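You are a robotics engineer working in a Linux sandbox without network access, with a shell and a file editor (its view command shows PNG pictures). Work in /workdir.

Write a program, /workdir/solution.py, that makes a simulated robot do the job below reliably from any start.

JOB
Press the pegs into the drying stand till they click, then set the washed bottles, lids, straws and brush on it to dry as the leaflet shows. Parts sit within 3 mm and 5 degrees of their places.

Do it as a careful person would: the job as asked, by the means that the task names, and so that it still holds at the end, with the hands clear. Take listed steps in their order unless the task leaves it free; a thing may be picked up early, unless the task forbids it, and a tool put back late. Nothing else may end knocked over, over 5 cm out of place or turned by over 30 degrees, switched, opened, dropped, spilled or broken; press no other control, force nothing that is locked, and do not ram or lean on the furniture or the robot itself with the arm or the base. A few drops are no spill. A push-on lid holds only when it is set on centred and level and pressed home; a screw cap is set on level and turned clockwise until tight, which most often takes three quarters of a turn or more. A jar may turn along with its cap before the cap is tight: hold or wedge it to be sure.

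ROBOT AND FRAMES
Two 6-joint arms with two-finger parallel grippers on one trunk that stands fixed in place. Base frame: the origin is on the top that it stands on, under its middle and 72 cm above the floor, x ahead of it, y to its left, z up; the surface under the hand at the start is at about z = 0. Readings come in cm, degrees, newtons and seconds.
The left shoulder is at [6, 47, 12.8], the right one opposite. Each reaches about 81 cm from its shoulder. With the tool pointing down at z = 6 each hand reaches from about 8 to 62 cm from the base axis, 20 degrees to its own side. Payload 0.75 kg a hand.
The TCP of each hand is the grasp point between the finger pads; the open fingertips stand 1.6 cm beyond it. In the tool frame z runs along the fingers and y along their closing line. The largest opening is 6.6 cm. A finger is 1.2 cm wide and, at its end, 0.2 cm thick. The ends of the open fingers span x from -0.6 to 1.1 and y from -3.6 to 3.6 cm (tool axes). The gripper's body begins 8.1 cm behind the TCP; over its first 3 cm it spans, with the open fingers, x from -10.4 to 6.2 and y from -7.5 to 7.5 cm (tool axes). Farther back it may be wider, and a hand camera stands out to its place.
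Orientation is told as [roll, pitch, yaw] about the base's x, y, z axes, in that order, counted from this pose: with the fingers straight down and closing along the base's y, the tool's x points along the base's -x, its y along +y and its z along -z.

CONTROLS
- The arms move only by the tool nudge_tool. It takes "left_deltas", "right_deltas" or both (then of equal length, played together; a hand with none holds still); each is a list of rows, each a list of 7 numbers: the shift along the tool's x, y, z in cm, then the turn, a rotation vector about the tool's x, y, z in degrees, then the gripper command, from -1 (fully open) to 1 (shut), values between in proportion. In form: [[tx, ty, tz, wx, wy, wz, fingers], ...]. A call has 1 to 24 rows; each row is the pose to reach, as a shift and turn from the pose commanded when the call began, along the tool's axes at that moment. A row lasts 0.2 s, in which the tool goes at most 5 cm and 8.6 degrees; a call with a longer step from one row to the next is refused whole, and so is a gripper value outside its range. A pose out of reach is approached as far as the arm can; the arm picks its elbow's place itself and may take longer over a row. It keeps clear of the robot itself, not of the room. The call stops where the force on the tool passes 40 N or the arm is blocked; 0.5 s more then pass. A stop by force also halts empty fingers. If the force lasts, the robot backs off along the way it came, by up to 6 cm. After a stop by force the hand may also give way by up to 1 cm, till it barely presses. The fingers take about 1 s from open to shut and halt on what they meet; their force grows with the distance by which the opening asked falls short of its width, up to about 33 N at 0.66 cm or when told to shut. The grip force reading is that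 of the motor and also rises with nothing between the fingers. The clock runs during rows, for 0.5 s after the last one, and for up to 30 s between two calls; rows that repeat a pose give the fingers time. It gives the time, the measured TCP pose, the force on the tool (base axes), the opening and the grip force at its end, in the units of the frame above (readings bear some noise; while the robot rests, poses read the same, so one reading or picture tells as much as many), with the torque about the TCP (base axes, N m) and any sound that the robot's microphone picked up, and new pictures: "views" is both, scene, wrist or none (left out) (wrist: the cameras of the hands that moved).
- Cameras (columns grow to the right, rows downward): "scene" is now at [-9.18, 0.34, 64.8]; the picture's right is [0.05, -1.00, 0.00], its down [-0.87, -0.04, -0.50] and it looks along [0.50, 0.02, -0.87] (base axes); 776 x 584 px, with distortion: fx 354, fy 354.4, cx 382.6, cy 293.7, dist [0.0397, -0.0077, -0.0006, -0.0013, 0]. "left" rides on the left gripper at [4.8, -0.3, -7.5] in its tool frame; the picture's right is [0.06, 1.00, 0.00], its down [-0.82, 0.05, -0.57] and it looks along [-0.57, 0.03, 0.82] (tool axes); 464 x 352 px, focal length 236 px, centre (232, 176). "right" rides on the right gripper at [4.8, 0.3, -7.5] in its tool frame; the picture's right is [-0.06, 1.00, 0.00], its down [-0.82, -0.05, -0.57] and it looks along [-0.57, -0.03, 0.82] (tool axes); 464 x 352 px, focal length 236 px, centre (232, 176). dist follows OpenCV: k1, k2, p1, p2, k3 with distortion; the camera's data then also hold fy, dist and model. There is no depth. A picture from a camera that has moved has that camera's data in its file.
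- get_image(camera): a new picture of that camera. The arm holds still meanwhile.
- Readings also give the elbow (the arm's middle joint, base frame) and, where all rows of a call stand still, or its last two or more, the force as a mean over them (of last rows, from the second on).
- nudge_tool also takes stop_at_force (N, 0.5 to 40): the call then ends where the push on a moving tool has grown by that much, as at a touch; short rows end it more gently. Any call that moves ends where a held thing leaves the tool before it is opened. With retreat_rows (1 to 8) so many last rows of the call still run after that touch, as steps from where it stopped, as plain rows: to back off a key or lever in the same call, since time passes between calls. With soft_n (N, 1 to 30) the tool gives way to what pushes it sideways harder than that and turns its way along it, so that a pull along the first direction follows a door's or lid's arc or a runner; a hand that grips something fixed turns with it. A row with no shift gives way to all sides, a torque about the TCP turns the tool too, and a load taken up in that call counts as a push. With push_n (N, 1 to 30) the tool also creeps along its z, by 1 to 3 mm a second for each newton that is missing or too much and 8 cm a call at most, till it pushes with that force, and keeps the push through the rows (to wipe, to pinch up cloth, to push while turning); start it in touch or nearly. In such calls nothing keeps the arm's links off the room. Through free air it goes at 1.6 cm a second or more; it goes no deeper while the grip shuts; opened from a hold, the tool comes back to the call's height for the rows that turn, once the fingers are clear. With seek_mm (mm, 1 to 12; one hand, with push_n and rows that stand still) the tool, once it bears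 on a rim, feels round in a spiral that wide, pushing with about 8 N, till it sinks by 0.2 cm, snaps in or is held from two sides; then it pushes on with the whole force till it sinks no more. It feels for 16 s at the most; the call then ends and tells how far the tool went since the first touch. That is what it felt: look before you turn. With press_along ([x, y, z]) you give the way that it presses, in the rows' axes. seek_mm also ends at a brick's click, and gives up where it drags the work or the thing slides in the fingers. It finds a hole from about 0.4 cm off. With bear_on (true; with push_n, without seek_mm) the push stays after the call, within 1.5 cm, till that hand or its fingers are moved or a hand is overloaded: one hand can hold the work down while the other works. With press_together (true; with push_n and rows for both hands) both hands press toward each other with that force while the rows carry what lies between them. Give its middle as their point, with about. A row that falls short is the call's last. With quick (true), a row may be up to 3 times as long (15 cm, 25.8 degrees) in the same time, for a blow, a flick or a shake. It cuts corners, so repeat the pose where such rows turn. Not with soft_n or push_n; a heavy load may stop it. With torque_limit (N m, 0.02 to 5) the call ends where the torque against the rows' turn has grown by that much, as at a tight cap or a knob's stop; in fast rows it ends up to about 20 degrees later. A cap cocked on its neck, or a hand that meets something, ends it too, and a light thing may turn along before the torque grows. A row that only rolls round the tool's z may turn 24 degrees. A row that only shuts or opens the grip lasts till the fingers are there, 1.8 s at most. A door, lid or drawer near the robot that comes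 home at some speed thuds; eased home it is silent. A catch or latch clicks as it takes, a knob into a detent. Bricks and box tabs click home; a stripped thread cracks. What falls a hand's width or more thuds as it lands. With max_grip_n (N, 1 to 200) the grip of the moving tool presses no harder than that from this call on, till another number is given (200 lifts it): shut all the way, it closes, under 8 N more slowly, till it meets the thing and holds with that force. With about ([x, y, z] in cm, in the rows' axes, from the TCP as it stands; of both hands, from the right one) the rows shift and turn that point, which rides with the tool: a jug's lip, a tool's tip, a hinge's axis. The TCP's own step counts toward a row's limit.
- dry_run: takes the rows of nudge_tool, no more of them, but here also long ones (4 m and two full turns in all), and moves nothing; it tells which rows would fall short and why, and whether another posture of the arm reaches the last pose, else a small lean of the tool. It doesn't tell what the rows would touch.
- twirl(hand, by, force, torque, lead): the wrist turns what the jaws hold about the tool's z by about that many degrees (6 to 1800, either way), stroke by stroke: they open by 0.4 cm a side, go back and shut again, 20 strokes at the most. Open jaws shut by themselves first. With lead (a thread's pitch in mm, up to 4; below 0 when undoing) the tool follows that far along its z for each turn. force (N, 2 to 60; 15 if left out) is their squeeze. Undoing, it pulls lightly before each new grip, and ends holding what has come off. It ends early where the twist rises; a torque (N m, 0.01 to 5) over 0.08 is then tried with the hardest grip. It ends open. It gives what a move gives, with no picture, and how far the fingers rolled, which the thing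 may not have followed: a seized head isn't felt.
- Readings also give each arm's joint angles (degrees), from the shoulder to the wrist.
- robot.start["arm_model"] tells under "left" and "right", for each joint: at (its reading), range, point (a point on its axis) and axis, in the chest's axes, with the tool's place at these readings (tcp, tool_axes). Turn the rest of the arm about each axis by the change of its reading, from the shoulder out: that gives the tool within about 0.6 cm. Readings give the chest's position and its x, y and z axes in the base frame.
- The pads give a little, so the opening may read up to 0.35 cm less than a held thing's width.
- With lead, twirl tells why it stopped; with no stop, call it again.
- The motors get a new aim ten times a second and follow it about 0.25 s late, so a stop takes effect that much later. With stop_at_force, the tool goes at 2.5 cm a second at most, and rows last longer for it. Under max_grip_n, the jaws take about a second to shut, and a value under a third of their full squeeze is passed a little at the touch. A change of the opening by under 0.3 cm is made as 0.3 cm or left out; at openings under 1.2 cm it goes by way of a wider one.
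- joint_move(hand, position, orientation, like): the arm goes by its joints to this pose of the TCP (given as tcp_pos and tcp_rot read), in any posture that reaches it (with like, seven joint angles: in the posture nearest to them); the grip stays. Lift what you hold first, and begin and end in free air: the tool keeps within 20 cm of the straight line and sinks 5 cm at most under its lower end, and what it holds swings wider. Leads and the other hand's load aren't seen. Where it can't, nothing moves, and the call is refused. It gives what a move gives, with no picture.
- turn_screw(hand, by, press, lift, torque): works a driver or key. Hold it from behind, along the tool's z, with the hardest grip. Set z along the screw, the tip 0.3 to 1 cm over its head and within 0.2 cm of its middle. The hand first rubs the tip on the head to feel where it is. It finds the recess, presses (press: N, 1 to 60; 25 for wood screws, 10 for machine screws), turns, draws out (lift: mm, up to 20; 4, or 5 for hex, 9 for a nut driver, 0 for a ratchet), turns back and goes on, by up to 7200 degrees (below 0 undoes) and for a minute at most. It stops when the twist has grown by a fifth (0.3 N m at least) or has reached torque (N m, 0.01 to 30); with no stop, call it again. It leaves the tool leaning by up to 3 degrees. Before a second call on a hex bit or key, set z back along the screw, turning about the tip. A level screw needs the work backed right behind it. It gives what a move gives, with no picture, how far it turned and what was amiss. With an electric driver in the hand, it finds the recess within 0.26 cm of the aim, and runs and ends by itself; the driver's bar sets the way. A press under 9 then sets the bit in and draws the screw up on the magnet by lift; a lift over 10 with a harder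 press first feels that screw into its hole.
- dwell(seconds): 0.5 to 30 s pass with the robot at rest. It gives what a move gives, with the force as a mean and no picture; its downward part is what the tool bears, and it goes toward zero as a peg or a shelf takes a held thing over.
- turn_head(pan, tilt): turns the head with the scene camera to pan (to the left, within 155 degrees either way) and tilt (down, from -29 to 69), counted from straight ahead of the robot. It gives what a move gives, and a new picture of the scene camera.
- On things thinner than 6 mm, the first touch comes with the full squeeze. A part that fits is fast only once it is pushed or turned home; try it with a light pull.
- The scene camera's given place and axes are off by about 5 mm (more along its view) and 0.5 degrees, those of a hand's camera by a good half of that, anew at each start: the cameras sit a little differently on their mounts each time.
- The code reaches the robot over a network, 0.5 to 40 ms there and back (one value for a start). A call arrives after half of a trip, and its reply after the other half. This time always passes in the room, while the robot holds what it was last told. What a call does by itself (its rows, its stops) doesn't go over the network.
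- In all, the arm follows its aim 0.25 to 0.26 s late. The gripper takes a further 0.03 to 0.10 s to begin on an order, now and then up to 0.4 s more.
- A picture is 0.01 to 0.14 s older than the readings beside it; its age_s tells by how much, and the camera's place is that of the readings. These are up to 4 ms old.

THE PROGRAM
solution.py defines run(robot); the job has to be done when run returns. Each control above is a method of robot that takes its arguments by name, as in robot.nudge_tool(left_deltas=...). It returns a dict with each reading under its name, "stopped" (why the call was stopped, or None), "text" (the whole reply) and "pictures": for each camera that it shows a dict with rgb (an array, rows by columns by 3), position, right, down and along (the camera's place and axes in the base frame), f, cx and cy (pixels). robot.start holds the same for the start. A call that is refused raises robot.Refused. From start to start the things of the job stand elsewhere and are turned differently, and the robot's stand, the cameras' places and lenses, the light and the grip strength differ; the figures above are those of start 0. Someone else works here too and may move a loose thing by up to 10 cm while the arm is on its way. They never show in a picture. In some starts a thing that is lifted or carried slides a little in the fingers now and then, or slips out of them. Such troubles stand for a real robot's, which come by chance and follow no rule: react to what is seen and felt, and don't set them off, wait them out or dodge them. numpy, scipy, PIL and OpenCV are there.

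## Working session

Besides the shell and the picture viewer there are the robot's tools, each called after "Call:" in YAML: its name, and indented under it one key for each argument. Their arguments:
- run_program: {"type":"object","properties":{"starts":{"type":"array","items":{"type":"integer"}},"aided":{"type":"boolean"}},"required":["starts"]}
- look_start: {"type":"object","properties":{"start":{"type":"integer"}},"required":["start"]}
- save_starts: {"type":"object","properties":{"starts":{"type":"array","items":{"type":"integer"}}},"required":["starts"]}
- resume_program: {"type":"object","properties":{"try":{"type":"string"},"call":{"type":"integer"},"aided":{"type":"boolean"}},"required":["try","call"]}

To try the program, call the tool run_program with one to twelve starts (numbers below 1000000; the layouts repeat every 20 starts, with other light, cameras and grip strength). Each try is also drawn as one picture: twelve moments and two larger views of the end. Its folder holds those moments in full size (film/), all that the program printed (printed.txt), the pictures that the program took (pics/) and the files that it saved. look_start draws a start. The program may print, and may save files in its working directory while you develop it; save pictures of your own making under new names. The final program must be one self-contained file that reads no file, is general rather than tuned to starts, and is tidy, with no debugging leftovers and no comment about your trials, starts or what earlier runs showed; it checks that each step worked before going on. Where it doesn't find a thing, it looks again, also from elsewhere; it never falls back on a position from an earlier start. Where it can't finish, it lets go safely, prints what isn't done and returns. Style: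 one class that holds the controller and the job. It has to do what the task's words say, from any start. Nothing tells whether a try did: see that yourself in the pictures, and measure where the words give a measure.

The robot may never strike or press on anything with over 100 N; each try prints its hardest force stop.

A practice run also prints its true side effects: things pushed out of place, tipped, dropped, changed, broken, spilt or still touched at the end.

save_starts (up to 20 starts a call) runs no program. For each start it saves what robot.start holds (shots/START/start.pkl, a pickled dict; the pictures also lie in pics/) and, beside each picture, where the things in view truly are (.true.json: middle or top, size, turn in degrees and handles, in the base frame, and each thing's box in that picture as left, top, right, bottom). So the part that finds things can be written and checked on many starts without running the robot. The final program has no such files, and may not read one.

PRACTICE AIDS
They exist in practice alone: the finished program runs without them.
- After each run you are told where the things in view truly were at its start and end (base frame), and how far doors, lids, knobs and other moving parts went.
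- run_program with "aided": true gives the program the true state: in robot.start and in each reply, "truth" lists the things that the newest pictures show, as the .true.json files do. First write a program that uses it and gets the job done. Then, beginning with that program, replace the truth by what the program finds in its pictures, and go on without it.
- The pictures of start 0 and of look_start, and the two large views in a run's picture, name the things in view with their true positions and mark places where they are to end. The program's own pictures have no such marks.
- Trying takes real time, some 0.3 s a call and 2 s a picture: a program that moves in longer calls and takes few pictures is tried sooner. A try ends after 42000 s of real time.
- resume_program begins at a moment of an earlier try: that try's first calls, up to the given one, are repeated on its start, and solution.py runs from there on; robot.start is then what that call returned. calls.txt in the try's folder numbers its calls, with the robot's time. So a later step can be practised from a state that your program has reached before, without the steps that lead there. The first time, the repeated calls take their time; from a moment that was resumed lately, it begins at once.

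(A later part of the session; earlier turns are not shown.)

Call:
run_program:
  starts: [0]

```text
start 0: the program ran to its end; ended at 71 s after 53 calls; force stops 4, the hardest at 52 N; side effects: none; picture: runs/007_start0/film.png
truly, at the start (base frame, cm): drying stand base middle [24.2, 2.9, 2.4], turned -98.0 degrees; teal open bottle middle [39.7, 25.5, 7.4], turned -1.0 degrees; teal bottle lid middle [32.0, 33.9, 2.1], turned -1.0 degrees; thick straw middle [20.2, 34.0, 1.8], turned -1.0 degrees; orange open bottle middle [40.0, 41.9, 7.4], turned -1.0 degrees; orange bottle lid middle [31.9, 25.7, 2.1], turned -1.0 degrees; thick straw middle [23.4, 34.0, 1.8], turned -1.0 degrees; red open bottle middle [39.8, 33.7, 7.4], turned -1.0 degrees; red bottle lid middle [32.2, 42.1, 2.1], turned -1.0 degrees; thick straw middle [26.6, 33.9, 1.8], turned -1.0 degrees; small brush middle [21.5, -31.6, 2.5], turned 86.0 degrees; tall peg middle [38.2, -25.1, 6.6], turned -3.0 degrees; mushroom peg middle [29.7, -24.7, 3.7], turned -3.0 degrees; tall peg middle [37.8, -32.6, 6.6], turned -3.0 degrees; mushroom peg middle [29.3, -32.1, 3.7], turned -3.0 degrees; tall peg middle [37.4, -40.1, 6.6], turned -3.0 degrees
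truly, at the end (base frame, cm): drying stand base middle [24.2, 2.9, 2.4], turned -98.0 degrees; teal open bottle middle [39.7, 25.5, 7.4], turned -1.0 degrees; teal bottle lid middle [32.0, 33.9, 2.1], turned -1.0 degrees; thick straw middle [20.2, 34.0, 1.8], turned -1.0 degrees; orange open bottle middle [40.0, 41.9, 7.4], turned -1.0 degrees; orange bottle lid middle [31.9, 25.7, 2.1], turned -1.0 degrees; thick straw middle [23.4, 34.0, 1.8], turned -1.0 degrees; red open bottle middle [39.8, 33.7, 7.4], turned -1.0 degrees; red bottle lid middle [32.2, 42.1, 2.1], turned -1.0 degrees; thick straw middle [26.6, 33.9, 1.8], turned -1.0 degrees; small brush middle [21.5, -31.6, 2.5], turned 86.0 degrees; tall peg middle [38.2, -25.1, 6.6], turned -3.0 degrees; mushroom peg middle [29.7, -24.7, 3.7], turned -3.0 degrees; tall peg middle [37.8, -32.6, 6.6], turned -3.0 degrees; mushroom peg middle [29.3, -32.1, 3.7], turned -3.0 degrees; tall peg middle [37.4, -40.1, 6.6], turned -3.0 degrees
4] w 0.0
push 10 59.5 [ 12.37 -11.     1.64] e [ 0.37  1.   -0.86] [ 5.5  -1.3  -1.51] dq [  0.46   2.8    2.01 -52.14  -4.23  54.03] F [-1.7, -5.6, 7.2] w 0.02
['clock: 59.5', "right joints allow a turn about the tool's z of: [80.0, -280.0]", 'stops so far: 3, the hardest at 52 N'] None
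push 25 60.7 [ 12.39 -10.74   1.68] e [ 0.39  1.26 -0.82] [ 7.19 -1.12 -1.75] dq [  0.46   3.1    2.51 -68.14  -4.23  70.53] F [-1.2, -0.3, -0.6] w 0.0
['clock: 60.7', "right joints allow a turn about the tool's z of: [60.0, -290.0]", 'stops so far: 4, the hardest at 52 N', 'stopped in row 4 (right hand): the force on the tool passed its limit at 48 N (the readings are from after the stop); the commanded pose is now the measured one'] stopped in row 4 (right hand): the force on the tool passed its limit at 48 N (the readings are from after the stop); the commanded pose is now the measured one
after 61.6 [ 12.39 -10.75   1.68] e [ 0.39  1.25 -0.82] [ 7.19 -1.12 -1.75] dq [  0.46   3.1    2.61 -68.14  -4.23  70.53] F [-0.8, 0.5, 0.5] w 0.0
after 62.6 [ 12.37 -11.2    1.9 ] e [ 0.37  0.8  -0.6 ] [ 5.98 -0.91 -2.03] dq [  0.36   2.     2.51 -52.34  -4.43  54.83] F [0.0, 2.7, -1.0] w 0.0
after 63.5 [ 12.24 -11.37   2.9 ] e [0.24 0.63 0.4 ] [ 6.04 -0.75 -1.82] dq [  0.36  -0.2    2.51 -37.84  -4.23  40.03] F [0.3, 1.0, -2.2] w 0.0
after 64.6 [ 12.36 -11.94   6.79] e [0.36 0.06 4.29] [ 5.77 -1.18 -2.15] dq [ 0.46 -8.    0.81 -2.84  2.37  4.43] F [2.1, 0.0, -4.7] w 0.0
jm 65.7 [ 11.88 -12.39   6.68] e [-0.12 -0.39 -0.32] [-0.44 -0.03  0.  ] dq [ 0.26 -0.08  0.73 -0.53 -0.2   0.68] F [-1.4, -5.8, -0.6] w 0.0
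jm 66.4 [ 11.88 -12.38   6.68] e [-0.12 -0.38 -0.32] [-0.41  0.06 -0.05] dq [ 0.16 -0.08  0.73 -0.43 -0.1   0.68] F [-1.2, -5.7, -0.5] w 0.0
STOP stopped in row 8 (right hand): the force on the tool changed by as much as was asked; the commanded pose now lies on the row's line, as far along as the tool got
stop 69.6 [ 11.99 -12.08   1.57] e [-0.01 -0.08  4.57] [ 0.  -0.  -0.1] dq [  0.06  -9.39  -1.26  65.75   3.99 -66.36] F [0.8, 1.2, 0.9] w 0.02
['clock: 69.6', "right joints allow a turn about the tool's z of: [130.0, -220.0]", 'stops so far: 4, the hardest at 52 N', "stopped in row 8 (right hand): the force on the tool changed by as much as was asked; the commanded pose now lies on the row's line, as far along as the tool got"]
after 70.5 [ 11.96 -12.59   4.69] e [-0.04 -0.59  7.69] [-2.12  0.31 -0.34] dq [ -0.04 -15.19  -3.66  83.95  13.09 -85.06] F [0.9, -1.0, -5.3] w 0.0
```

```bash
cd /workdir; ls -la; cat geo.py kin.py dev.py view.py
```

```text
total 170200
drwxr-xr-x  8 agent agent     4096 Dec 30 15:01 .
drwxr-xr-x 22 root  root      4096 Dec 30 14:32 ..
drwxr-xr-x  2 agent agent     4096 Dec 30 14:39 __pycache__
-rw-r--r--  1 agent agent 87018700 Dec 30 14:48 cal0.pkl
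-rw-r--r--  1 agent agent 87034479 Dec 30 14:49 cal1.pkl
-rw-r--r--  1 agent agent     5237 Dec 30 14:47 calib.py
-rw-r--r--  1 agent agent     3395 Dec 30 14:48 calib2.py
-rw-r--r--  1 agent agent     2135 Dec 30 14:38 dev.py
-rw-r--r--  1 agent agent      876 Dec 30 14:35 geo.py
-rw-r--r--  1 agent agent     1608 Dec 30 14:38 kin.py
-rw-r--r--  1 agent agent      622 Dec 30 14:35 mont.py
drwxr-xr-x  2 agent agent     4096 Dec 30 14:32 pics
-rw-r--r--  1 agent agent   122218 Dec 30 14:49 rows.pkl
drwxr-xr-x 12 agent agent     4096 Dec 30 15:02 runs
-rw-r--r--  1 agent agent     1788 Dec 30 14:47 shapes.py
drwxr-xr-x 22 agent agent     4096 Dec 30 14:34 shots
-rw-r--r--  1 agent agent     1749 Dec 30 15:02 solution.py
drwxr-xr-x  3 agent agent     4096 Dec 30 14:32 start0
-rw-r--r--  1 agent agent      836 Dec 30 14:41 t1.py
-rw-r--r--  1 agent agent      737 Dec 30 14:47 t2.py
-rw-r--r--  1 agent agent      695 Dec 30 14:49 t3.py
-rw-r--r--  1 agent agent     3071 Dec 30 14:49 t4.py
-rw-r--r--  1 agent agent     1140 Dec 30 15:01 t5.py
drwxr-xr-x  2 agent agent     4096 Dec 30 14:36 v
-rw-r--r--  1 agent agent      816 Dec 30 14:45 view.py
-rw-r--r--  1 agent agent     7283 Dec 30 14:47 vis.py
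import numpy as np, cv2, json, pickle
from scipy.spatial.transform import Rotation as Ro
R0=np.diag([-1.,1,-1])
def rpy(r): return Ro.from_euler('xyz',r,degrees=True).as_matrix()@R0
def torpy(R): return Ro.from_matrix(R@R0).as_euler('xyz',degrees=True)
def camR(c): return np.array([c['right'],c['down'],c['along']],float)
def K(c): return np.array([[c['f'],0,c['cx']],[0,c.get('fy',c['f']),c['cy']],[0,0,1.]])
def ray(c,uv):
    p=cv2.undistortPoints(np.array(uv,float).reshape(-1,1,2),K(c),np.array(c.get('dist',[0]*5),float)).reshape(-1,2)
    return np.c_[p,np.ones(len(p))]@camR(c)
def onz(c,uv,z):
    d=ray(c,uv);o=np.array(c['position']);return o+d*((z-o[2])/d[:,2])[:,None]
def proj(c,P):
    q=(np.array(P,float).reshape(-1,3)-c['position'])@camR(c).T
    return cv2.projectPoints(q,np.zeros(3),np.zeros(3),K(c),np.array(c.get('dist',[0]*5),float))[0].reshape(-1,2)
import numpy as np
from geo import *
def rx(a): c,s=np.cos(np.radians(a)),np.sin(np.radians(a)); return np.array([[1,0,0],[0,c,-s],[0,s,c]])
def ry(a): c,s=np.cos(np.radians(a)),np.sin(np.radians(a)); return np.array([[c,0,s],[0,1,0],[-s,0,c]])
def rz(a): c,s=np.cos(np.radians(a)),np.sin(np.radians(a)); return np.array([[c,-s,0],[s,c,0],[0,0,1]])
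SG={'left':-1,'right':1}
SH={'left':np.array([6,47,12.8]),'right':np.array([6,-47,12.8])}
UP=np.array([5.955,0,30.]);LF=30.0;LT=19.98
LO=np.array([-175,-104,2,-175,-105,-175.]);HI=np.array([175,70,178,175,126,175.])
def q6(r,h): return np.array(r[h+'_joint angles'])[[0,1,3,4,5,6]]
def fk(h,q,full=False):
    s=SG[h];A=rz(s*q[0])@ry(q[1]);e=SH[h]+A@UP;B=A@ry(q[2]);w=e+B[:,2]*LF
    R=B@rz(s*q[3])@ry(q[4])@rz(s*q[5]);p=w+R[:,2]*LT
    return (p,R,e,w) if full else (p,R)
def iks(h,p,R):
    s=SG[h];w=np.array(p)-R[:,2]*LT-SH[h];a=np.degrees(np.arctan2(w[1],w[0]));r=np.hypot(w[0],w[1]);d=np.linalg.norm(w)
    L=np.linalg.norm(UP);o=np.degrees(np.arctan2(UP[0],UP[2]))
    c=(d*d-L*L-LF*LF)/(2*L*LF)
    if abs(c)>1: return []
    b=np.arccos(c);t=np.degrees(np.arctan2(r,w[2])-np.arctan2(LF*np.sin(b),L+LF*np.cos(b)))
    q2=t-o;q3=np.degrees(b)+o
    M=(rz(a)@ry(q2+q3)).T@R;out=[]
    for f in (1,-1):
        q5=f*np.degrees(np.arccos(np.clip(M[2,2],-1,1)))
        q4=np.degrees(np.arctan2(f*M[1,2],f*M[0,2]));q7=np.degrees(np.arctan2(f*M[2,1],-f*M[2,0]))
        out.append(np.array([s*a,q2,q3,s*q4,q5,s*q7]))
    return out
def ok(q,m=0): return bool(np.all(q>=LO+m) and np.all(q<=HI-m))
def ori(az,tilt,roll=0): return rz(az)@ry(-tilt)@R0@rz(roll)
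import numpy as np, pickle
from kin import *
np.set_printoptions(precision=2,suppress=True,linewidth=170)
def rv(R): return Ro.from_matrix(R).as_rotvec(degrees=True)
def ex(w): return Ro.from_rotvec(w,degrees=True).as_matrix()
class Bot:
    def __init__(s,robot):
        s.robot=robot;s.r=robot.start;s.log=[];s.g={'left':-1,'right':-1}
        s.cmd={h:s.pose(h) for h in SG}
    def pose(s,h): return np.array(s.r[h+'_tcp_pos'],float),rpy(s.r[h+'_tcp_rot'])
    def rec(s,r,tag=''):
        s.r=r;r=dict(r);r['tag']=tag;r['cmd']=dict(s.cmd);s.log.append(r);return r
    def rows(s,h,poses,tag='',**kw):
        for k in range(0,len(poses),24):
            p0,R=s.cmd[h];ch=poses[k:k+24]
            rows=[[float(x) for x in list(R.T@(p-p0))+list(rv(R.T@Q))+[s.g[h]]] for p,Q in ch]
            k2=dict(kw)
            if k+24<len(poses): k2.pop('views',None)
            r=s.robot.nudge_tool(**{h+'_deltas':rows},**k2)
            s.cmd[h]=ch[-1];r=s.rec(r,tag)
            if r['stopped']: print('STOP',r['stopped']);break
        return r
    def line(s,h,p,R,step=3,astep=7,hold=0,**kw):
        p0,Q=s.cmd[h];p=np.array(p,float);w=rv(Q.T@R)
        n=int(max(np.linalg.norm(p-p0)/step,np.linalg.norm(w)/astep))+1
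        P=[(p0+(p-p0)*(i+1)/n,Q@ex(w*(i+1)/n)) for i in range(n)]
        return s.rows(h,P+P[-1:]*hold,**kw)
    def qcmd(s,h):
        q=q6(s.r,h);return min(iks(h,*s.cmd[h]),key=lambda x:abs(x-q).sum())
    def jm(s,h,p,R,like=None,tag=''):
        kw={} if like is None else {'like':[float(x) for x in np.insert(like,2,0)]}
        r=s.robot.joint_move(hand=h,position=[float(x) for x in p],orientation=[float(x) for x in torpy(R)],**kw)
        s.cmd[h]=(np.array(p,float),R);return s.rec(r,tag)
    def img(s,c,tag=''):
        r=s.robot.get_image(camera=c);r2=dict(s.r);r2.update(r);return s.rec(r2,tag)
    def show(s,h,t=''):
        p,R=s.pose(h);P,Q=s.cmd[h]
        try: dq=q6(s.r,h)-s.qcmd(h)
        except ValueError: dq=None
        print(t,'%.1f'%s.r['clock'],p,'e',p-P,rv(R@Q.T),'dq',dq,'F',s.r[h+'_wrist_force'],'w',s.r[h+'_grip_width'])
    def save(s): pickle.dump(s.log,open('log.pkl','wb'))
import cv2,numpy as np,pickle,glob
def sheet(ims,out='v/a.png',cols=3,k=1.4,gain=1.25,names=None):
    ims=[cv2.resize(np.ascontiguousarray(i),None,fx=k,fy=k,interpolation=cv2.INTER_CUBIC if k>=1 else cv2.INTER_AREA) if k!=1 else np.ascontiguousarray(i) for i in ims]
    H=max(i.shape[0] for i in ims);W=max(i.shape[1] for i in ims)
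    ims=[np.pad(i,((0,H-i.shape[0]),(0,W-i.shape[1]),(0,0))) for i in ims]
    for n,i in enumerate(ims): cv2.putText(i,str(names[n] if names else n),(3,16),0,0.5,(255,255,0),1)
    while len(ims)%cols: ims.append(ims[0]*0)
    m=np.vstack([np.hstack(ims[i:i+cols]) for i in range(0,len(ims),cols)])
    cv2.imwrite(out,np.clip(m[...,::-1]*gain,0,255).astype('uint8'))
def load(n,s='*'):
    return pickle.load(open(glob.glob(f'/workdir/runs/{n:03d}_start{s}')[0]+'/log.pkl','rb'))
```

```bash
cd /workdir; cat vis.py shapes.py calib.py
```

```text
import numpy as np, cv2
from types import SimpleNamespace as NS
NONE,GREEN,TEAL,ORANGE,RED,BLUE,WHITE,DARK,STAND,GREY,OTHER=range(11)

def solid(rows,at=(0.,0.)):
    """A solid of revolution from rows (height, radius, colour of the strip that begins there)."""
    a=np.array(rows,float);h,r=a[:,0],a[:,1];dh,dr=np.diff(h),np.diff(r)
    dh=np.where(abs(dh)<1e-3,1e-3,dh);n=np.hypot(dh,dr)
    return NS(h=h,r=r,colour=a[:-1,2].astype(int),dh=dh,dr=dr,slope=dr/dh,nr=dh/n,nh=-dr/n,length=n,
              lo=np.minimum(h[:-1],h[:-1]+dh),hi=np.maximum(h[:-1],h[:-1]+dh),at=np.array([*at,0.]))

def project(cam,P):
    q=(P-cam.t)@cam.R
    return q[...,:2]/np.maximum(q[...,2:],.5)*cam.f+cam.c,q[...,2]

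def rays(cam,uv):
    return np.concatenate([(uv-cam.c)/cam.f,np.ones(uv.shape[:-1]+(1,))],-1)@cam.R.T

def cast(cam,uv,placed):
    D=rays(cam,uv);depth=np.full(len(uv),1e3);colour=np.zeros(len(uv),int)
    for p in placed:
        i=np.flatnonzero(((uv>=p.box[0])&(uv<=p.box[1])).all(1))
        if not len(i): continue
        s=p.solid;a=(cam.t-p.t)@p.R;d=D[i]@p.R;dz=d[:,2:]
        e=s.r[:-1]+s.slope*(a[2]-s.h[:-1])
        A=(d[:,:2]**2).sum(1)[:,None]-(s.slope*dz)**2;B=(d[:,:2]@a[:2])[:,None]-s.slope*e*dz
        disc=B*B-A*(a[:2]@a[:2]-e*e);root=np.sqrt(np.maximum(disc,0))
        t=np.stack([-B-root,-B+root])/np.where(abs(A)<1e-12,1e-12,A);h=a[2]+t*dz
        t=np.where((disc>0)&(t>.5)&(h>=s.lo)&(h<=s.hi),t,1e3).min(0)
        k=t.argmin(1);t=t.min(1);m=t<depth[i]
        depth[i[m]]=t[m];colour[i[m]]=s.colour[k[m]]
    return depth,colour

CORNERS=np.array([[x,y,z] for x in(-1,1) for y in(-1,1) for z in(0,1)],float)
def place(cam,s,R,t,owner=None):
    t=t+R@s.at;m=s.r.max()
    uv,z=project(cam,(CORNERS*[m,m,np.ptp(s.h)]+[0,0,s.h.min()])@R.T+t)
    box=np.array([uv.min(0),uv.max(0)])
    if z.max()<1 or (box[1]<-60).any() or (box[0]>cam.size+60).any(): return None
    return NS(solid=s,R=R,t=t,box=box,owner=owner,scale=cam.f[0]/max(z.mean(),4))

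def outline(cam,p,gap):
    """Points on the rims and sides where the solid may show an edge, their tangents and profile places."""
    s=p.solid;a=(cam.t-p.t)@p.R;rho=np.hypot(a[0],a[1])+1e-9;phi0=np.arctan2(a[1],a[0])
    base=s.nh*(a[2]-s.h[:-1])-s.nr*s.r[:-1];P,T,W=[],[],[]
    for i in range(1,len(s.h)-1):
        if s.r[i]<.05: continue
        n=int(np.clip(2*np.pi*s.r[i]*p.scale/gap,10,48));phi=(np.arange(n)+.5)*2*np.pi/n
        f0,f1=(s.nr[k]*rho*np.cos(phi)+base[k]>0 for k in(i-1,i))
        phi=phi[(f0|f1) if s.colour[i-1]!=s.colour[i] else f0!=f1]+phi0
        c,n=np.cos(phi),np.sin(phi)
        P.append(np.c_[s.r[i]*c,s.r[i]*n,0*c+s.h[i]]);T.append(np.c_[-n,c,0*c]);W.append(0*c+i)
    for k in np.flatnonzero(abs(base)<abs(s.nr)*rho):
        n=int(np.clip(s.length[k]*p.scale/gap+.5,0,24));w=(np.arange(n)+.5)/max(n,1)
        for side in(1,-1):
            phi=phi0+side*np.arccos(-base[k]/(s.nr[k]*rho));c,n=np.cos(phi),np.sin(phi);r=s.r[k]+w*s.dr[k]
            P.append(np.c_[r*c,r*n,s.h[k]+w*s.dh[k]]);T.append(np.tile([s.dr[k]*c,s.dr[k]*n,s.dh[k]],(len(w),1)));W.append(k+w)
    return np.vstack(P)@p.R.T+p.t,np.vstack(T)@p.R.T,np.hstack(W)

def box_outline(cam,R,t,half,height,n=14):
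    a=(cam.t-t)@R;P,T,W=[],[],[];w=np.linspace(-.93,.93,n)
    for ax in(0,1):
        for side in(1,-1):
            q=np.zeros((n,3));q[:,ax]=side*half[ax];q[:,1-ax]=w*half[1-ax]
            front=side*a[ax]>half[ax];q[:,2]=0 if front else height
            P.append(q);T.append(np.tile(np.eye(3)[1-ax],(n,1)));W.append(np.full(n,ax+2*front))
    return np.vstack(P)@R.T+t,np.vstack(T)@R.T,np.hstack(W)

def image_normals(cam,P,T):
    n=(np.cross(T,P-cam.t)@cam.R)[:,:2]
    return n/(np.linalg.norm(n,axis=1)[:,None]+1e-12)

def sample(img,uv):
    s=uv.shape[:-1];m=uv.reshape(s[0],-1,2).astype(np.float32)
    return cv2.remap(img,m,None,cv2.INTER_LINEAR,borderMode=cv2.BORDER_REPLICATE).reshape(s+img.shape[2:])

# For each colour: a mix of red, green and blue that falls at the edge of such a thing, then hue range and least saturation.
MIX={GREEN:(-.5,1,-.5),TEAL:(-1,.5,.5),ORANGE:(.55,0,-1),RED:(.6,-1.1,.5),BLUE:(-.5,-.5,1),WHITE:(.1,.3,.6),DARK:(-.3,-.5,-.2),STAND:(-.65,0,1)}
HUES={GREEN:(92,36,.36),TEAL:(176,20,.42),ORANGE:(26,15,.70),RED:(356,14,.5),BLUE:(220,18,.52)}
def develop(rgb):
    img=cv2.GaussianBlur(rgb.astype(np.float32),(0,0),.6)
    hsv=cv2.cvtColor(img,cv2.COLOR_RGB2HSV);hue,sat,val=cv2.split(hsv)
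    member={}
    for c,(mid,half,least) in HUES.items():
        off=abs((hue-mid+180)%360-180)
        member[c]=np.clip((half-off)/6+.5,0,1)*np.clip((sat-least)/.12+.5,0,1)*np.clip((val*sat-10)/8,0,1)
    member[STAND]=np.clip((.36-sat)/.12+.5,0,1)*np.clip((val-45)/20,0,1)
    member[WHITE]=member[STAND]
    level={c:img@np.float32(m) for c,m in MIX.items()}
    return NS(level=level,member=member,val=val)

def find_edges(cam,uv,n,colour,reach):
    """Offset along the outward normal to the nearest good edge, and whether there is one."""
    off=np.zeros(len(uv));good=np.zeros(len(uv),bool)
    s=np.arange(-np.ceil(reach.max())-3,np.ceil(reach.max())+3.1,.5)
    for c in np.unique(colour):
        i=np.flatnonzero(colour==c);line=uv[i,None]+s[:,None]*n[i,None];side=n[i,None,::-1]*[1,-1]*.6
        get=lambda im:(sample(im,line+side)+sample(im,line-side))/2
        v=get(cam.image.level[c]);val=get(cam.image.val);fall=v[:,:-4]-v[:,4:];g=fall[:,2:-2]
        if c==DARK: gate=np.clip((.75-val[:,1:-7]/val[:,7:-1].clip(1))/.15,0,1)
        else:
            m=get(cam.image.member[c]);gate=np.maximum(m[:,1:-7],m[:,:-8])
            if c==WHITE: gate=gate*np.clip((val[:,1:-7]/val[:,7:-1].clip(1)-1.06)/.1,0,1)
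            elif c!=ORANGE: gate=gate*(1-m[:,8:]*.8)
            if c!=STAND: gate=gate*np.clip((v[:,1:-7]-v[:,8:])/(abs(v[:,1:-7])+5)/(.15 if c==WHITE else .5),0,1)
        at=s[4:-4];peak=(g>=fall[:,1:-3])&(g>=fall[:,3:-1])&(g>2.5)&(gate>.35)&(abs(at)<=reach[i,None])
        score=peak*np.sqrt(g.clip(0))*gate*np.exp(-.5*(at/reach[i,None])**2*2)
        k=score.argmax(1);row=np.arange(len(i));a,b,d=(fall[row,k+j] for j in(0,2,4))
        off[i]=at[k]+np.clip((a-d)/np.minimum(2*(a+d-2*b),-1e-6),-.5,.5);good[i]=score[row,k]>0
    return off,good

def contours(cam,placed,wanted,gap=4.):
    """Edges that the model predicts between a colour that can be found and anything else."""
    out=[(k,)+outline(cam,p,gap) for k,p in enumerate(placed) if p.owner in wanted]
    if not out: return None
    which=np.hstack([np.full(len(o[3]),o[0]) for o in out]);P,T=(np.vstack([o[j] for o in out]) for j in(1,2));W=np.hstack([o[3] for o in out])
    uv,z=project(cam,P);m=(z>2)&((uv>4)&(uv<cam.size-5)).all(1)
    which,P,T,W,uv,z=(a[m] for a in(which,P,T,W,uv,z));n=image_normals(cam,P,T)
    if not len(P): return None
    depth,col=(a.reshape(4,-1) for a in cast(cam,np.vstack([uv+k*n for k in(-.1,.1,-1.6,1.6)]),placed))
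    rank=np.array([0,3,3,2,3,3,1,4,0,0,0]);flip=rank[col[1]]>rank[col[0]]
    inner=np.where(flip,col[1],col[0]);far_in=np.where(flip,col[3],col[2]);far_out=np.where(flip,col[2],col[3])
    m=(col[0]!=col[1])&(rank[inner]>0)&(far_in==inner)&(far_out!=inner)&(abs(depth[:2].min(0)-z)<.45)&(col!=OTHER).all(0)
    n=np.where(flip[:,None],-n,n)
    return NS(which=which[m],P=P[m],n=n[m],colour=inner[m],W=W[m])
from vis import *
G0=dict(sx0=-10.9,sdx=8.4,sy1=4.55,sy0=-4.05,sz=1.6,sr=.9,shr=.43,sch=.13,tx=12.2,ty0=-5.8,tdy=3.3,by=5.0,tz=3.2,tr=.88,thr=.44,tch=.22,bz=4.8,br=1.2,bhr=.66,bch=.25,hx=15.5,hy=8.5,hz=1.5,
 p_d0=1.5,p_d1=1.9,p_dr=2.0,p_c0=2.3,p_cr=1.35,p_c1=3.3,p_r=.47,p_top=12.,
 m_f0=1.2,m_f1=1.45,m_fr=.8,m_r=.4,m_h0=5.1,m_hr=1.55,m_top=6.2,
 b_r=2.6,b_s0=10.6,b_s1=12.2,b_nr=1.75,b_top=14.,
 l_r=2.25,l_h=2.1,l_kr=.65,l_top=3.3,s_r=.4,s_l=14.,h_r=.6,h_l=12.5,h_c=.3)
def build(g):
    g=NS(**g);S={}
    def tube(r,z,hr,ch,c): return [(.3,0,c),(.3,r,c),(z,r,c),(z,hr+ch,c),(z-ch,hr,DARK),(.35,hr,DARK),(.35,0,DARK)]
    S['stand']=[solid(tube(g.sr,g.sz,g.shr,g.sch,GREY),(g.sx0+i*g.sdx,y)) for y in(g.sy1,g.sy0) for i in range(3)]+[solid(tube(g.tr,g.tz,g.thr,g.tch,GREEN),(g.tx,g.ty0+i*g.tdy)) for i in range(3)]+[solid(tube(g.br,g.bz,g.bhr,g.bch,GREEN),(g.tx,g.by))]
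    one=lambda c,rows:[solid([(h,r,c) for h,r in rows])]
    S['tall']=one(GREEN,[(g.p_d0,0),(g.p_d0,g.p_dr),(g.p_d1,g.p_dr),(g.p_d1,g.p_cr),(g.p_c0,g.p_cr),(g.p_c1,g.p_r),(g.p_top-.1,g.p_r),(g.p_top,g.p_r-.1),(g.p_top,0)])
    S['mush']=one(GREEN,[(g.m_f0,0),(g.m_f0,g.m_fr),(g.m_f1,g.m_fr),(g.m_f1,g.m_r),(g.m_h0,g.m_r),(g.m_h0,g.m_hr),(g.m_top,g.m_hr),(g.m_top,0)])
    for n,c in(('teal',TEAL),('orange',ORANGE),('red',RED)):
        S[n+' bottle']=one(c,[(0,0),(0,g.b_r-.15),(.15,g.b_r),(g.b_s0,g.b_r),(g.b_s1,g.b_nr),(g.b_top,g.b_nr),(g.b_top,0)])
        S[n+' lid']=one(c,[(0,0),(0,g.l_r),(g.l_h-.12,g.l_r),(g.l_h,g.l_r-.12),(g.l_h,g.l_kr),(g.l_top-.1,g.l_kr),(g.l_top,g.l_kr-.1),(g.l_top,0)])
    S['straw']=one(WHITE,[(-g.s_l/2,0),(-g.s_l/2,g.s_r),(g.s_l/2,g.s_r),(g.s_l/2,0)])
    S['brush']=one(BLUE,[(0,0),(0,g.h_r-g.h_c),(g.h_c,g.h_r),(g.h_l-g.h_c,g.h_r),(g.h_l,g.h_r-g.h_c),(g.h_l,0)])
    return S
import json,sys,time
from view import *; from kin import *; from shapes import *
np.set_printoptions(precision=2,suppress=True,linewidth=170)
def ex(w): return cv2.Rodrigues(np.array(w,float))[0]
def lg(R): return cv2.Rodrigues(R)[0].ravel()
def mkcam(p,name):
    rgb=p['rgb'];f=np.array([p['f'],p.get('fy',p['f'])]);c=np.array([p['cx'],p['cy']])
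    if 'dist' in p: rgb=cv2.undistort(rgb,K(p),np.array(p['dist'],float))
    u,_,v=np.linalg.svd(camR(p).T)
    return NS(R=u@v,t=np.array(p['position'],float),f=f,c=c,size=np.array(rgb.shape[1::-1]),rgb=rgb,name=name,image=None,mask=None)
def bodies_from_truth(s):
    T=json.load(open(f'shots/{s%20}/pics/000_scene.true.json'))['things'];B=[]
    for x in T:
        c=np.array(x['centre'],float);n=x['name'];R=np.eye(3);y=x['yaw']
        if 'stand' in n: k='stand';R=rz(y);c[2]=0
        elif 'tall' in n: k='tall';c[2]=.6
        elif 'mush' in n: k='mush';c[2]=.6
        elif 'lid' in n: k=n.split()[0]+' lid';c[2]=.4
        elif 'bottle' in n: k=n.split()[0]+' bottle';c[2]=.4
        elif 'straw' in n: k='straw';R=rz(y)@rx(-90)
        else: k='brush';R=rz(y)@ry(-94);c=c-R[:,2]*9.3
        B.append(NS(kind=k,R=R,t=c))
    m=[b for b in B if b.kind=='mush']
    if len(m)==2: m.sort(key=lambda b:-b.t[1]);B.append(NS(kind='mush',R=np.eye(3),t=2*m[1].t-m[0].t))
    return B
def fmask(cam):
    m=np.zeros((352,464),np.uint8)
    for poly in([(-5,155),(165,108),(175,150),(112,360),(-5,360)],[(470,135),(305,98),(298,145),(400,360),(470,360)]):
        p=np.array(poly)
        if cam.name=='left': p[:,0]=464-p[:,0]
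        cv2.fillPoly(m,[p],1)
    return m
def observe(cam,B,S,g,gap=4):
    placed=[]
    for i,b in enumerate(B):
        for j,s in enumerate(S[b.kind]):
            p=place(cam,s,b.R,b.t,i)
            if p: p.j=j;placed.append(p)
    c=contours(cam,placed,range(len(B)),gap)
    c.owner=np.array([p.owner for p in placed])[c.which];c.j=np.array([p.j for p in placed])[c.which]
    i=[b.kind for b in B].index('stand');P,T,W=box_outline(cam,B[i].R,B[i].t,(g['hx'],g['hy']),g['hz'],24)
    n=image_normals(cam,P,T);uv,z=project(cam,P);uv0,_=project(cam,P*.98+.02*(B[i].t+[0,0,.7]));n*=np.sign(((uv-uv0)*n).sum(1))[:,None]
    m=(z>2)&((uv>4)&(uv<cam.size-5)).all(1)&(cast(cam,uv,placed)[1]==0)
    for k,v in dict(P=P,n=n,W=W,colour=np.full(len(P),STAND),owner=np.full(len(P),i),j=np.full(len(P),-1),which=np.full(len(P),-1)).items(): setattr(c,k,np.concatenate([getattr(c,k),v[m]]))
    if cam.mask is not None:
        uv=project(cam,c.P)[0].astype(int);m=cam.mask[uv[:,1],uv[:,0]]==0
        c=NS(**{k:v[m] for k,v in vars(c).items()})
    return c
def grad(cam,P,n):
    q=(P-cam.t)@cam.R;a=n*cam.f/q[:,2:]
    return np.c_[a,-(a*q[:,:2]).sum(1)/q[:,2]]@cam.R.T
def shift_search(cam,c,rad):
    uv=project(cam,c.P)[0];d=np.stack(np.meshgrid(*[np.arange(-rad,rad+1,1.5)]*2),-1).reshape(-1,2);sc=np.zeros(len(d))
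    for col in np.unique(c.colour):
        i=np.flatnonzero(c.colour==col)[::2];p=uv[i,None]+d;n=c.n[i,None]*2.2
        im=cam.image.member[col] if col not in(DARK,WHITE) else np.log(cam.image.val+10)*(1 if col==WHITE else -.7)
        sc+=(sample(im,p-n)-sample(im,p+n)).clip(-.3,1).sum(0)
    return d[sc.argmax()]
def fit_cam(cam,B,S,g,rad=40):
    R0_,t0=cam.R.copy(),cam.t.copy()
    c=observe(cam,B,S,g);d=shift_search(cam,c,rad)
    cam.R=cam.R@ex([d[1]/cam.f[1],-d[0]/cam.f[0],0])
    for reach in(14,12,9,7,5,4,3,2.5):
        c=observe(cam,B,S,g);uv=project(cam,c.P)[0];off,good=find_edges(cam,uv,c.n,c.colour,np.full(len(uv),reach))
        G=grad(cam,c.P,c.n);J=-np.c_[G,np.cross(c.P-cam.t,G)];x=np.zeros(6)
        Pi=np.diag(1/np.array([1.5]*3+[.08]*3)**2);x0=np.r_[cam.t-t0,lg(cam.R@R0_.T)]
        for it in range(5):
            w=good/(1+((off-J@x)/(reach/4))**2)/(reach/2)**2
            x=np.linalg.solve(J.T@(J*w[:,None])+Pi,J.T@(w*off)-Pi@x0)
        cam.t=cam.t+x[:3];cam.R=ex(x[3:])@cam.R
    return (good&(abs(off)<1)).mean(),len(off)
def overlay(cam,c,off=None,good=None,k=2):
    im=cv2.resize(cam.rgb,None,fx=k,fy=k,interpolation=cv2.INTER_CUBIC);uv=project(cam,c.P)[0]
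    for i,p in enumerate(uv):
        col=(255,0,255) if good is None else ((0,0,255) if good[i] and abs(off[i])<1 else (255,0,255) if good[i] else (255,255,0))
        cv2.circle(im,tuple(int(v*16) for v in (p+.5)*k-.5),16,col,-1,shift=4)
    return im
if __name__=='__main__':
    S=build(G0);D=[]
    for s in(0,5,9,14):
        log=load(5,s)+(load(4) if s==0 else []);B=bodies_from_truth(s);cams=[]
        for r in log:
            for n,p in r.get('pictures',{}).items():
                if (n=='scene')!=(r['tag']=='scene') or r['tag'] not in('scene','stand','ltray','rtray','tray'): continue
                cam=mkcam(p,n);cam.read=(cam.R.copy(),cam.t.copy());cam.image=develop(cam.rgb);cam.r={k:v for k,v in r.items() if k!='pictures'}
                if n!='scene': cam.mask=fmask(cam)
                t=time.time();q=fit_cam(cam,B,S,G0,40 if n!='scene' else 10);cam.image=None
                print(s,n,r['tag'],'%.2f %d'%q,cam.t-cam.read[1],np.degrees(lg(cam.R@cam.read[0].T)),'%.2f'%(time.time()-t)) if s==0 else 0
                cams.append(cam)
        D.append(NS(s=s,B=B,cams=cams))
    pickle.dump(D,open('cal0.pkl','wb'))
```

```bash
cd /workdir; cat runs/007_start0/printed.txt | head -150; cat solution.py
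```

```text
 41.1 [ 12.06 -11.99   3.93] e [ 0.06  0.01 -0.07] [-0.12 -0.05  0.15] dq [-0.14  0.22 -0.07  0.11 -0.01 -0.4 ] F [-0.7, -0.3, 3.2] w 0.0
z 3 42.0 [ 12.07 -12.1    2.86] e [ 0.07 -0.1  -0.14] [-0.37 -0.14 -0.15] dq [-0.04  0.19 -0.1  -0.03  0.36 -0.12] F [0.1, -0.1, 4.0] w 0.0
z 2 43.0 [ 12.13 -12.01   1.95] e [ 0.13 -0.01 -0.05] [-0.37 -0.14 -0.05] dq [-0.04  0.18 -0.15  0.27  0.44 -0.46] F [-0.3, 0.1, 2.5] w 0.0
z 1.5 43.9 [ 12.13 -11.99   1.55] e [0.13 0.01 0.05] [-0.18 -0.21 -0.15] dq [-0.04 -0.05 -0.2   0.3   0.47 -0.37] F [-2.2, -5.3, 13.2] w 0.0
z 1 44.8 [ 12.16 -12.     1.54] e [0.16 0.   0.54] [ 0.35 -0.5  -0.3 ] dq [ 0.06 -1.   -0.03  0.06  0.86 -0.1 ] F [-4.7, -18.6, 27.2] w 0.0
STOP stopped in row 2 (right hand): the force on the tool passed its limit at 48 N (the readings are from after the stop); the commanded pose is now the measured one
z 0.5 45.8 [ 12.1  -11.95   1.57] e [0.1  0.05 1.07] [ 0.63 -0.6  -0.3 ] dq [ 0.26 -2.07 -0.14  3.27  1.57 -3.28] F [0.0, 0.6, 1.0] w 0.0
z 0 46.7 [ 12.17 -11.77   1.58] e [0.17 0.23 1.58] [ 1.32 -0.76 -0.35] dq [ 0.26 -2.76 -0.23  4.85  1.71 -4.84] F [-2.6, -2.9, 4.8] w 0.0
z -0.5 47.6 [ 12.21 -11.76   1.57] e [0.21 0.24 2.07] [ 1.88 -0.97 -0.65] dq [ 0.36 -3.76 -0.    6.1   1.93 -5.85] F [-7.0, -19.7, 25.2] w 0.02
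STOP stopped in row 2 (right hand): the force on the tool passed its limit at 52 N (the readings are from after the stop); the commanded pose is now the measured one
z -1 48.5 [ 12.2 -11.7   1.6] e [0.2 0.3 2.6] [ 2.35 -1.14 -0.66] dq [ 0.46 -4.78  0.05 10.22  2.23 -9.95] F [-2.3, -1.6, 3.2] w 0.02
z -2 49.4 [ 12.28 -11.42   1.6 ] e [0.28 0.58 3.6 ] [ 3.47 -1.29 -0.8 ] dq [  0.46  -6.46  -0.1   18.56   2.12 -18.23] F [-5.0, -14.9, 16.6] w 0.02
STOP stopped in row 2 (right hand): the force on the tool passed its limit at 49 N (the readings are from after the stop); the commanded pose is now the measured one
z -3 50.4 [ 12.27 -11.23   1.62] e [0.27 0.77 4.62] [ 4.3  -1.35 -1.04] dq [  0.66  -8.39  -0.06  30.25   1.79 -29.66] F [2.1, 1.3, 3.0] w 0.04
z -4 51.3 [ 12.37 -10.95   1.65] e [0.37 1.05 5.65] [ 5.97 -1.48 -1.41] dq [  0.66 -10.18   0.26  30.17   0.81 -29.12] F [-3.0, -14.7, 14.2] w 0.04
z -2 52.3 [ 12.18 -11.62   1.92] e [0.18 0.38 3.92] [ 3.42 -0.85 -1.34] dq [  0.56  -7.46   0.1   24.36   2.52 -23.43] F [1.4, 1.7, -2.0] w 0.0
z 0 53.2 [ 12.15 -11.91   3.77] e [0.15 0.09 3.77] [ 3.21 -0.85 -1.29] dq [  0.56  -7.16   0.07  11.25   3.81 -10.34] F [0.2, 0.5, -3.9] w 0.0
z 2 54.1 [ 12.17 -12.1    5.74] e [ 0.17 -0.1   3.74] [ 3.17 -0.94 -1.54] dq [ 0.66 -7.02 -0.05  3.77  4.24 -2.66] F [1.7, 1.0, -5.8] w 0.0
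z 4 55.1 [ 12.13 -12.14   7.71] e [ 0.13 -0.14  3.71] [ 3.18 -0.93 -1.44] dq [ 0.66 -6.68 -0.37  0.71  4.19  0.3 ] F [-0.3, 0.8, -4.4] w 0.0
push 10 59.5 [ 12.37 -11.     1.64] e [ 0.37  1.   -0.86] [ 5.5  -1.3  -1.51] dq [  0.46   2.8    2.01 -52.14  -4.23  54.03] F [-1.7, -5.6, 7.2] w 0.02
['clock: 59.5', "right joints allow a turn about the tool's z of: [80.0, -280.0]", 'stops so far: 3, the hardest at 52 N'] None
push 25 60.7 [ 12.39 -10.74   1.68] e [ 0.39  1.26 -0.82] [ 7.19 -1.12 -1.75] dq [  0.46   3.1    2.51 -68.14  -4.23  70.53] F [-1.2, -0.3, -0.6] w 0.0
['clock: 60.7', "right joints allow a turn about the tool's z of: [60.0, -290.0]", 'stops so far: 4, the hardest at 52 N', 'stopped in row 4 (right hand): the force on the tool passed its limit at 48 N (the readings are from after the stop); the commanded pose is now the measured one'] stopped in row 4 (right hand): the force on the tool passed its limit at 48 N (the readings are from after the stop); the commanded pose is now the measured one
after 61.6 [ 12.39 -10.75   1.68] e [ 0.39  1.25 -0.82] [ 7.19 -1.12 -1.75] dq [  0.46   3.1    2.61 -68.14  -4.23  70.53] F [-0.8, 0.5, 0.5] w 0.0
after 62.6 [ 12.37 -11.2    1.9 ] e [ 0.37  0.8  -0.6 ] [ 5.98 -0.91 -2.03] dq [  0.36   2.     2.51 -52.34  -4.43  54.83] F [0.0, 2.7, -1.0] w 0.0
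after 63.5 [ 12.24 -11.37   2.9 ] e [0.24 0.63 0.4 ] [ 6.04 -0.75 -1.82] dq [  0.36  -0.2    2.51 -37.84  -4.23  40.03] F [0.3, 1.0, -2.2] w 0.0
after 64.6 [ 12.36 -11.94   6.79] e [0.36 0.06 4.29] [ 5.77 -1.18 -2.15] dq [ 0.46 -8.    0.81 -2.84  2.37  4.43] F [2.1, 0.0, -4.7] w 0.0
jm 65.7 [ 11.88 -12.39   6.68] e [-0.12 -0.39 -0.32] [-0.44 -0.03  0.  ] dq [ 0.26 -0.08  0.73 -0.53 -0.2   0.68] F [-1.4, -5.8, -0.6] w 0.0
jm 66.4 [ 11.88 -12.38   6.68] e [-0.12 -0.38 -0.32] [-0.41  0.06 -0.05] dq [ 0.16 -0.08  0.73 -0.43 -0.1   0.68] F [-1.2, -5.7, -0.5] w 0.0
STOP stopped in row 8 (right hand): the force on the tool changed by as much as was asked; the commanded pose now lies on the row's line, as far along as the tool got
stop 69.6 [ 11.99 -12.08   1.57] e [-0.01 -0.08  4.57] [ 0.  -0.  -0.1] dq [  0.06  -9.39  -1.26  65.75   3.99 -66.36] F [0.8, 1.2, 0.9] w 0.02
['clock: 69.6', "right joints allow a turn about the tool's z of: [130.0, -220.0]", 'stops so far: 4, the hardest at 52 N', "stopped in row 8 (right hand): the force on the tool changed by as much as was asked; the commanded pose now lies on the row's line, as far along as the tool got"]
after 70.5 [ 11.96 -12.59   4.69] e [-0.04 -0.59  7.69] [-2.12  0.31 -0.34] dq [ -0.04 -15.19  -3.66  83.95  13.09 -85.06] F [0.9, -1.0, -5.3] w 0.0
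import sys; sys.path.insert(0,'/workdir')
from dev import *
def run(robot):
    b=Bot(robot)
    try:
        b.jm('left',[28,16,27],ori(-60,20));b.jm('right',[42,-12,20],ori(40,0))
        for h in SG:
            for g in (-1,-.5,0,.5,.75,-1):
                b.g[h]=g;b.line(h,*b.cmd[h],hold=5,views='wrist',tag='finger')
        b.jm('left',[32,14,22],ori(-70,55))
        for az in (20,110,-70):
            b.jm('right',[38,-10,17],ori(az,0));b.img('left','grip');b.img('scene','grip')
        b.jm('left',[25,45,28],ori(0,0))
        h='right';b.g[h]=1
        b.jm(h,[12,-12,10],ori(70,30));b.line(h,[12,-12,4],ori(70,30),hold=3);b.show(h)
        for z in (3,2,1.5,1,.5,0,-.5,-1,-2,-3,-4,-2,0,2,4):
            b.line(h,[12,-12,z],ori(70,30),hold=1);b.show(h,f'z {z}')
        b.line(h,[12,-12,2.5],ori(70,30),hold=1)
        R=b.cmd[h][1]
        for f in (10,25):
            r=b.rec(robot.nudge_tool(right_deltas=[[0,0,0,0,0,0,1]]*15,push_n=f,press_along=list(R.T@[0,0,-1.])));b.show(h,f'push {f}');print([l for l in r['text'].split('\n') if not l.startswith(('left_','right_','chest','head'))],r['stopped'])
        for i in range(3):
            b.rec(robot.nudge_tool(right_deltas=[list(R.T@[0,0,1.*(i>0)])+[0,0,0,1]]*2));b.show(h,'after')
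        b.rec(robot.nudge_tool(right_deltas=[list(R.T@[0,0,4.])+[0,0,0,1]]*2));b.show(h,'after')
        b.jm(h,[12,-12,7],ori(70,30));b.show(h,'jm');b.jm(h,[12,-12,7],ori(70,30));b.show(h,'jm')
        r=b.line(h,[12,-12,-3],ori(70,30),step=1,stop_at_force=8);b.show(h,'stop');print([l for l in r['text'].split('\n') if not l.startswith(('left_','right_','chest','head'))])
        b.rec(robot.nudge_tool(right_deltas=[list(R.T@[0,0,4.])+[0,0,0,1]]*2));b.show(h,'after')
    finally: b.save()
```

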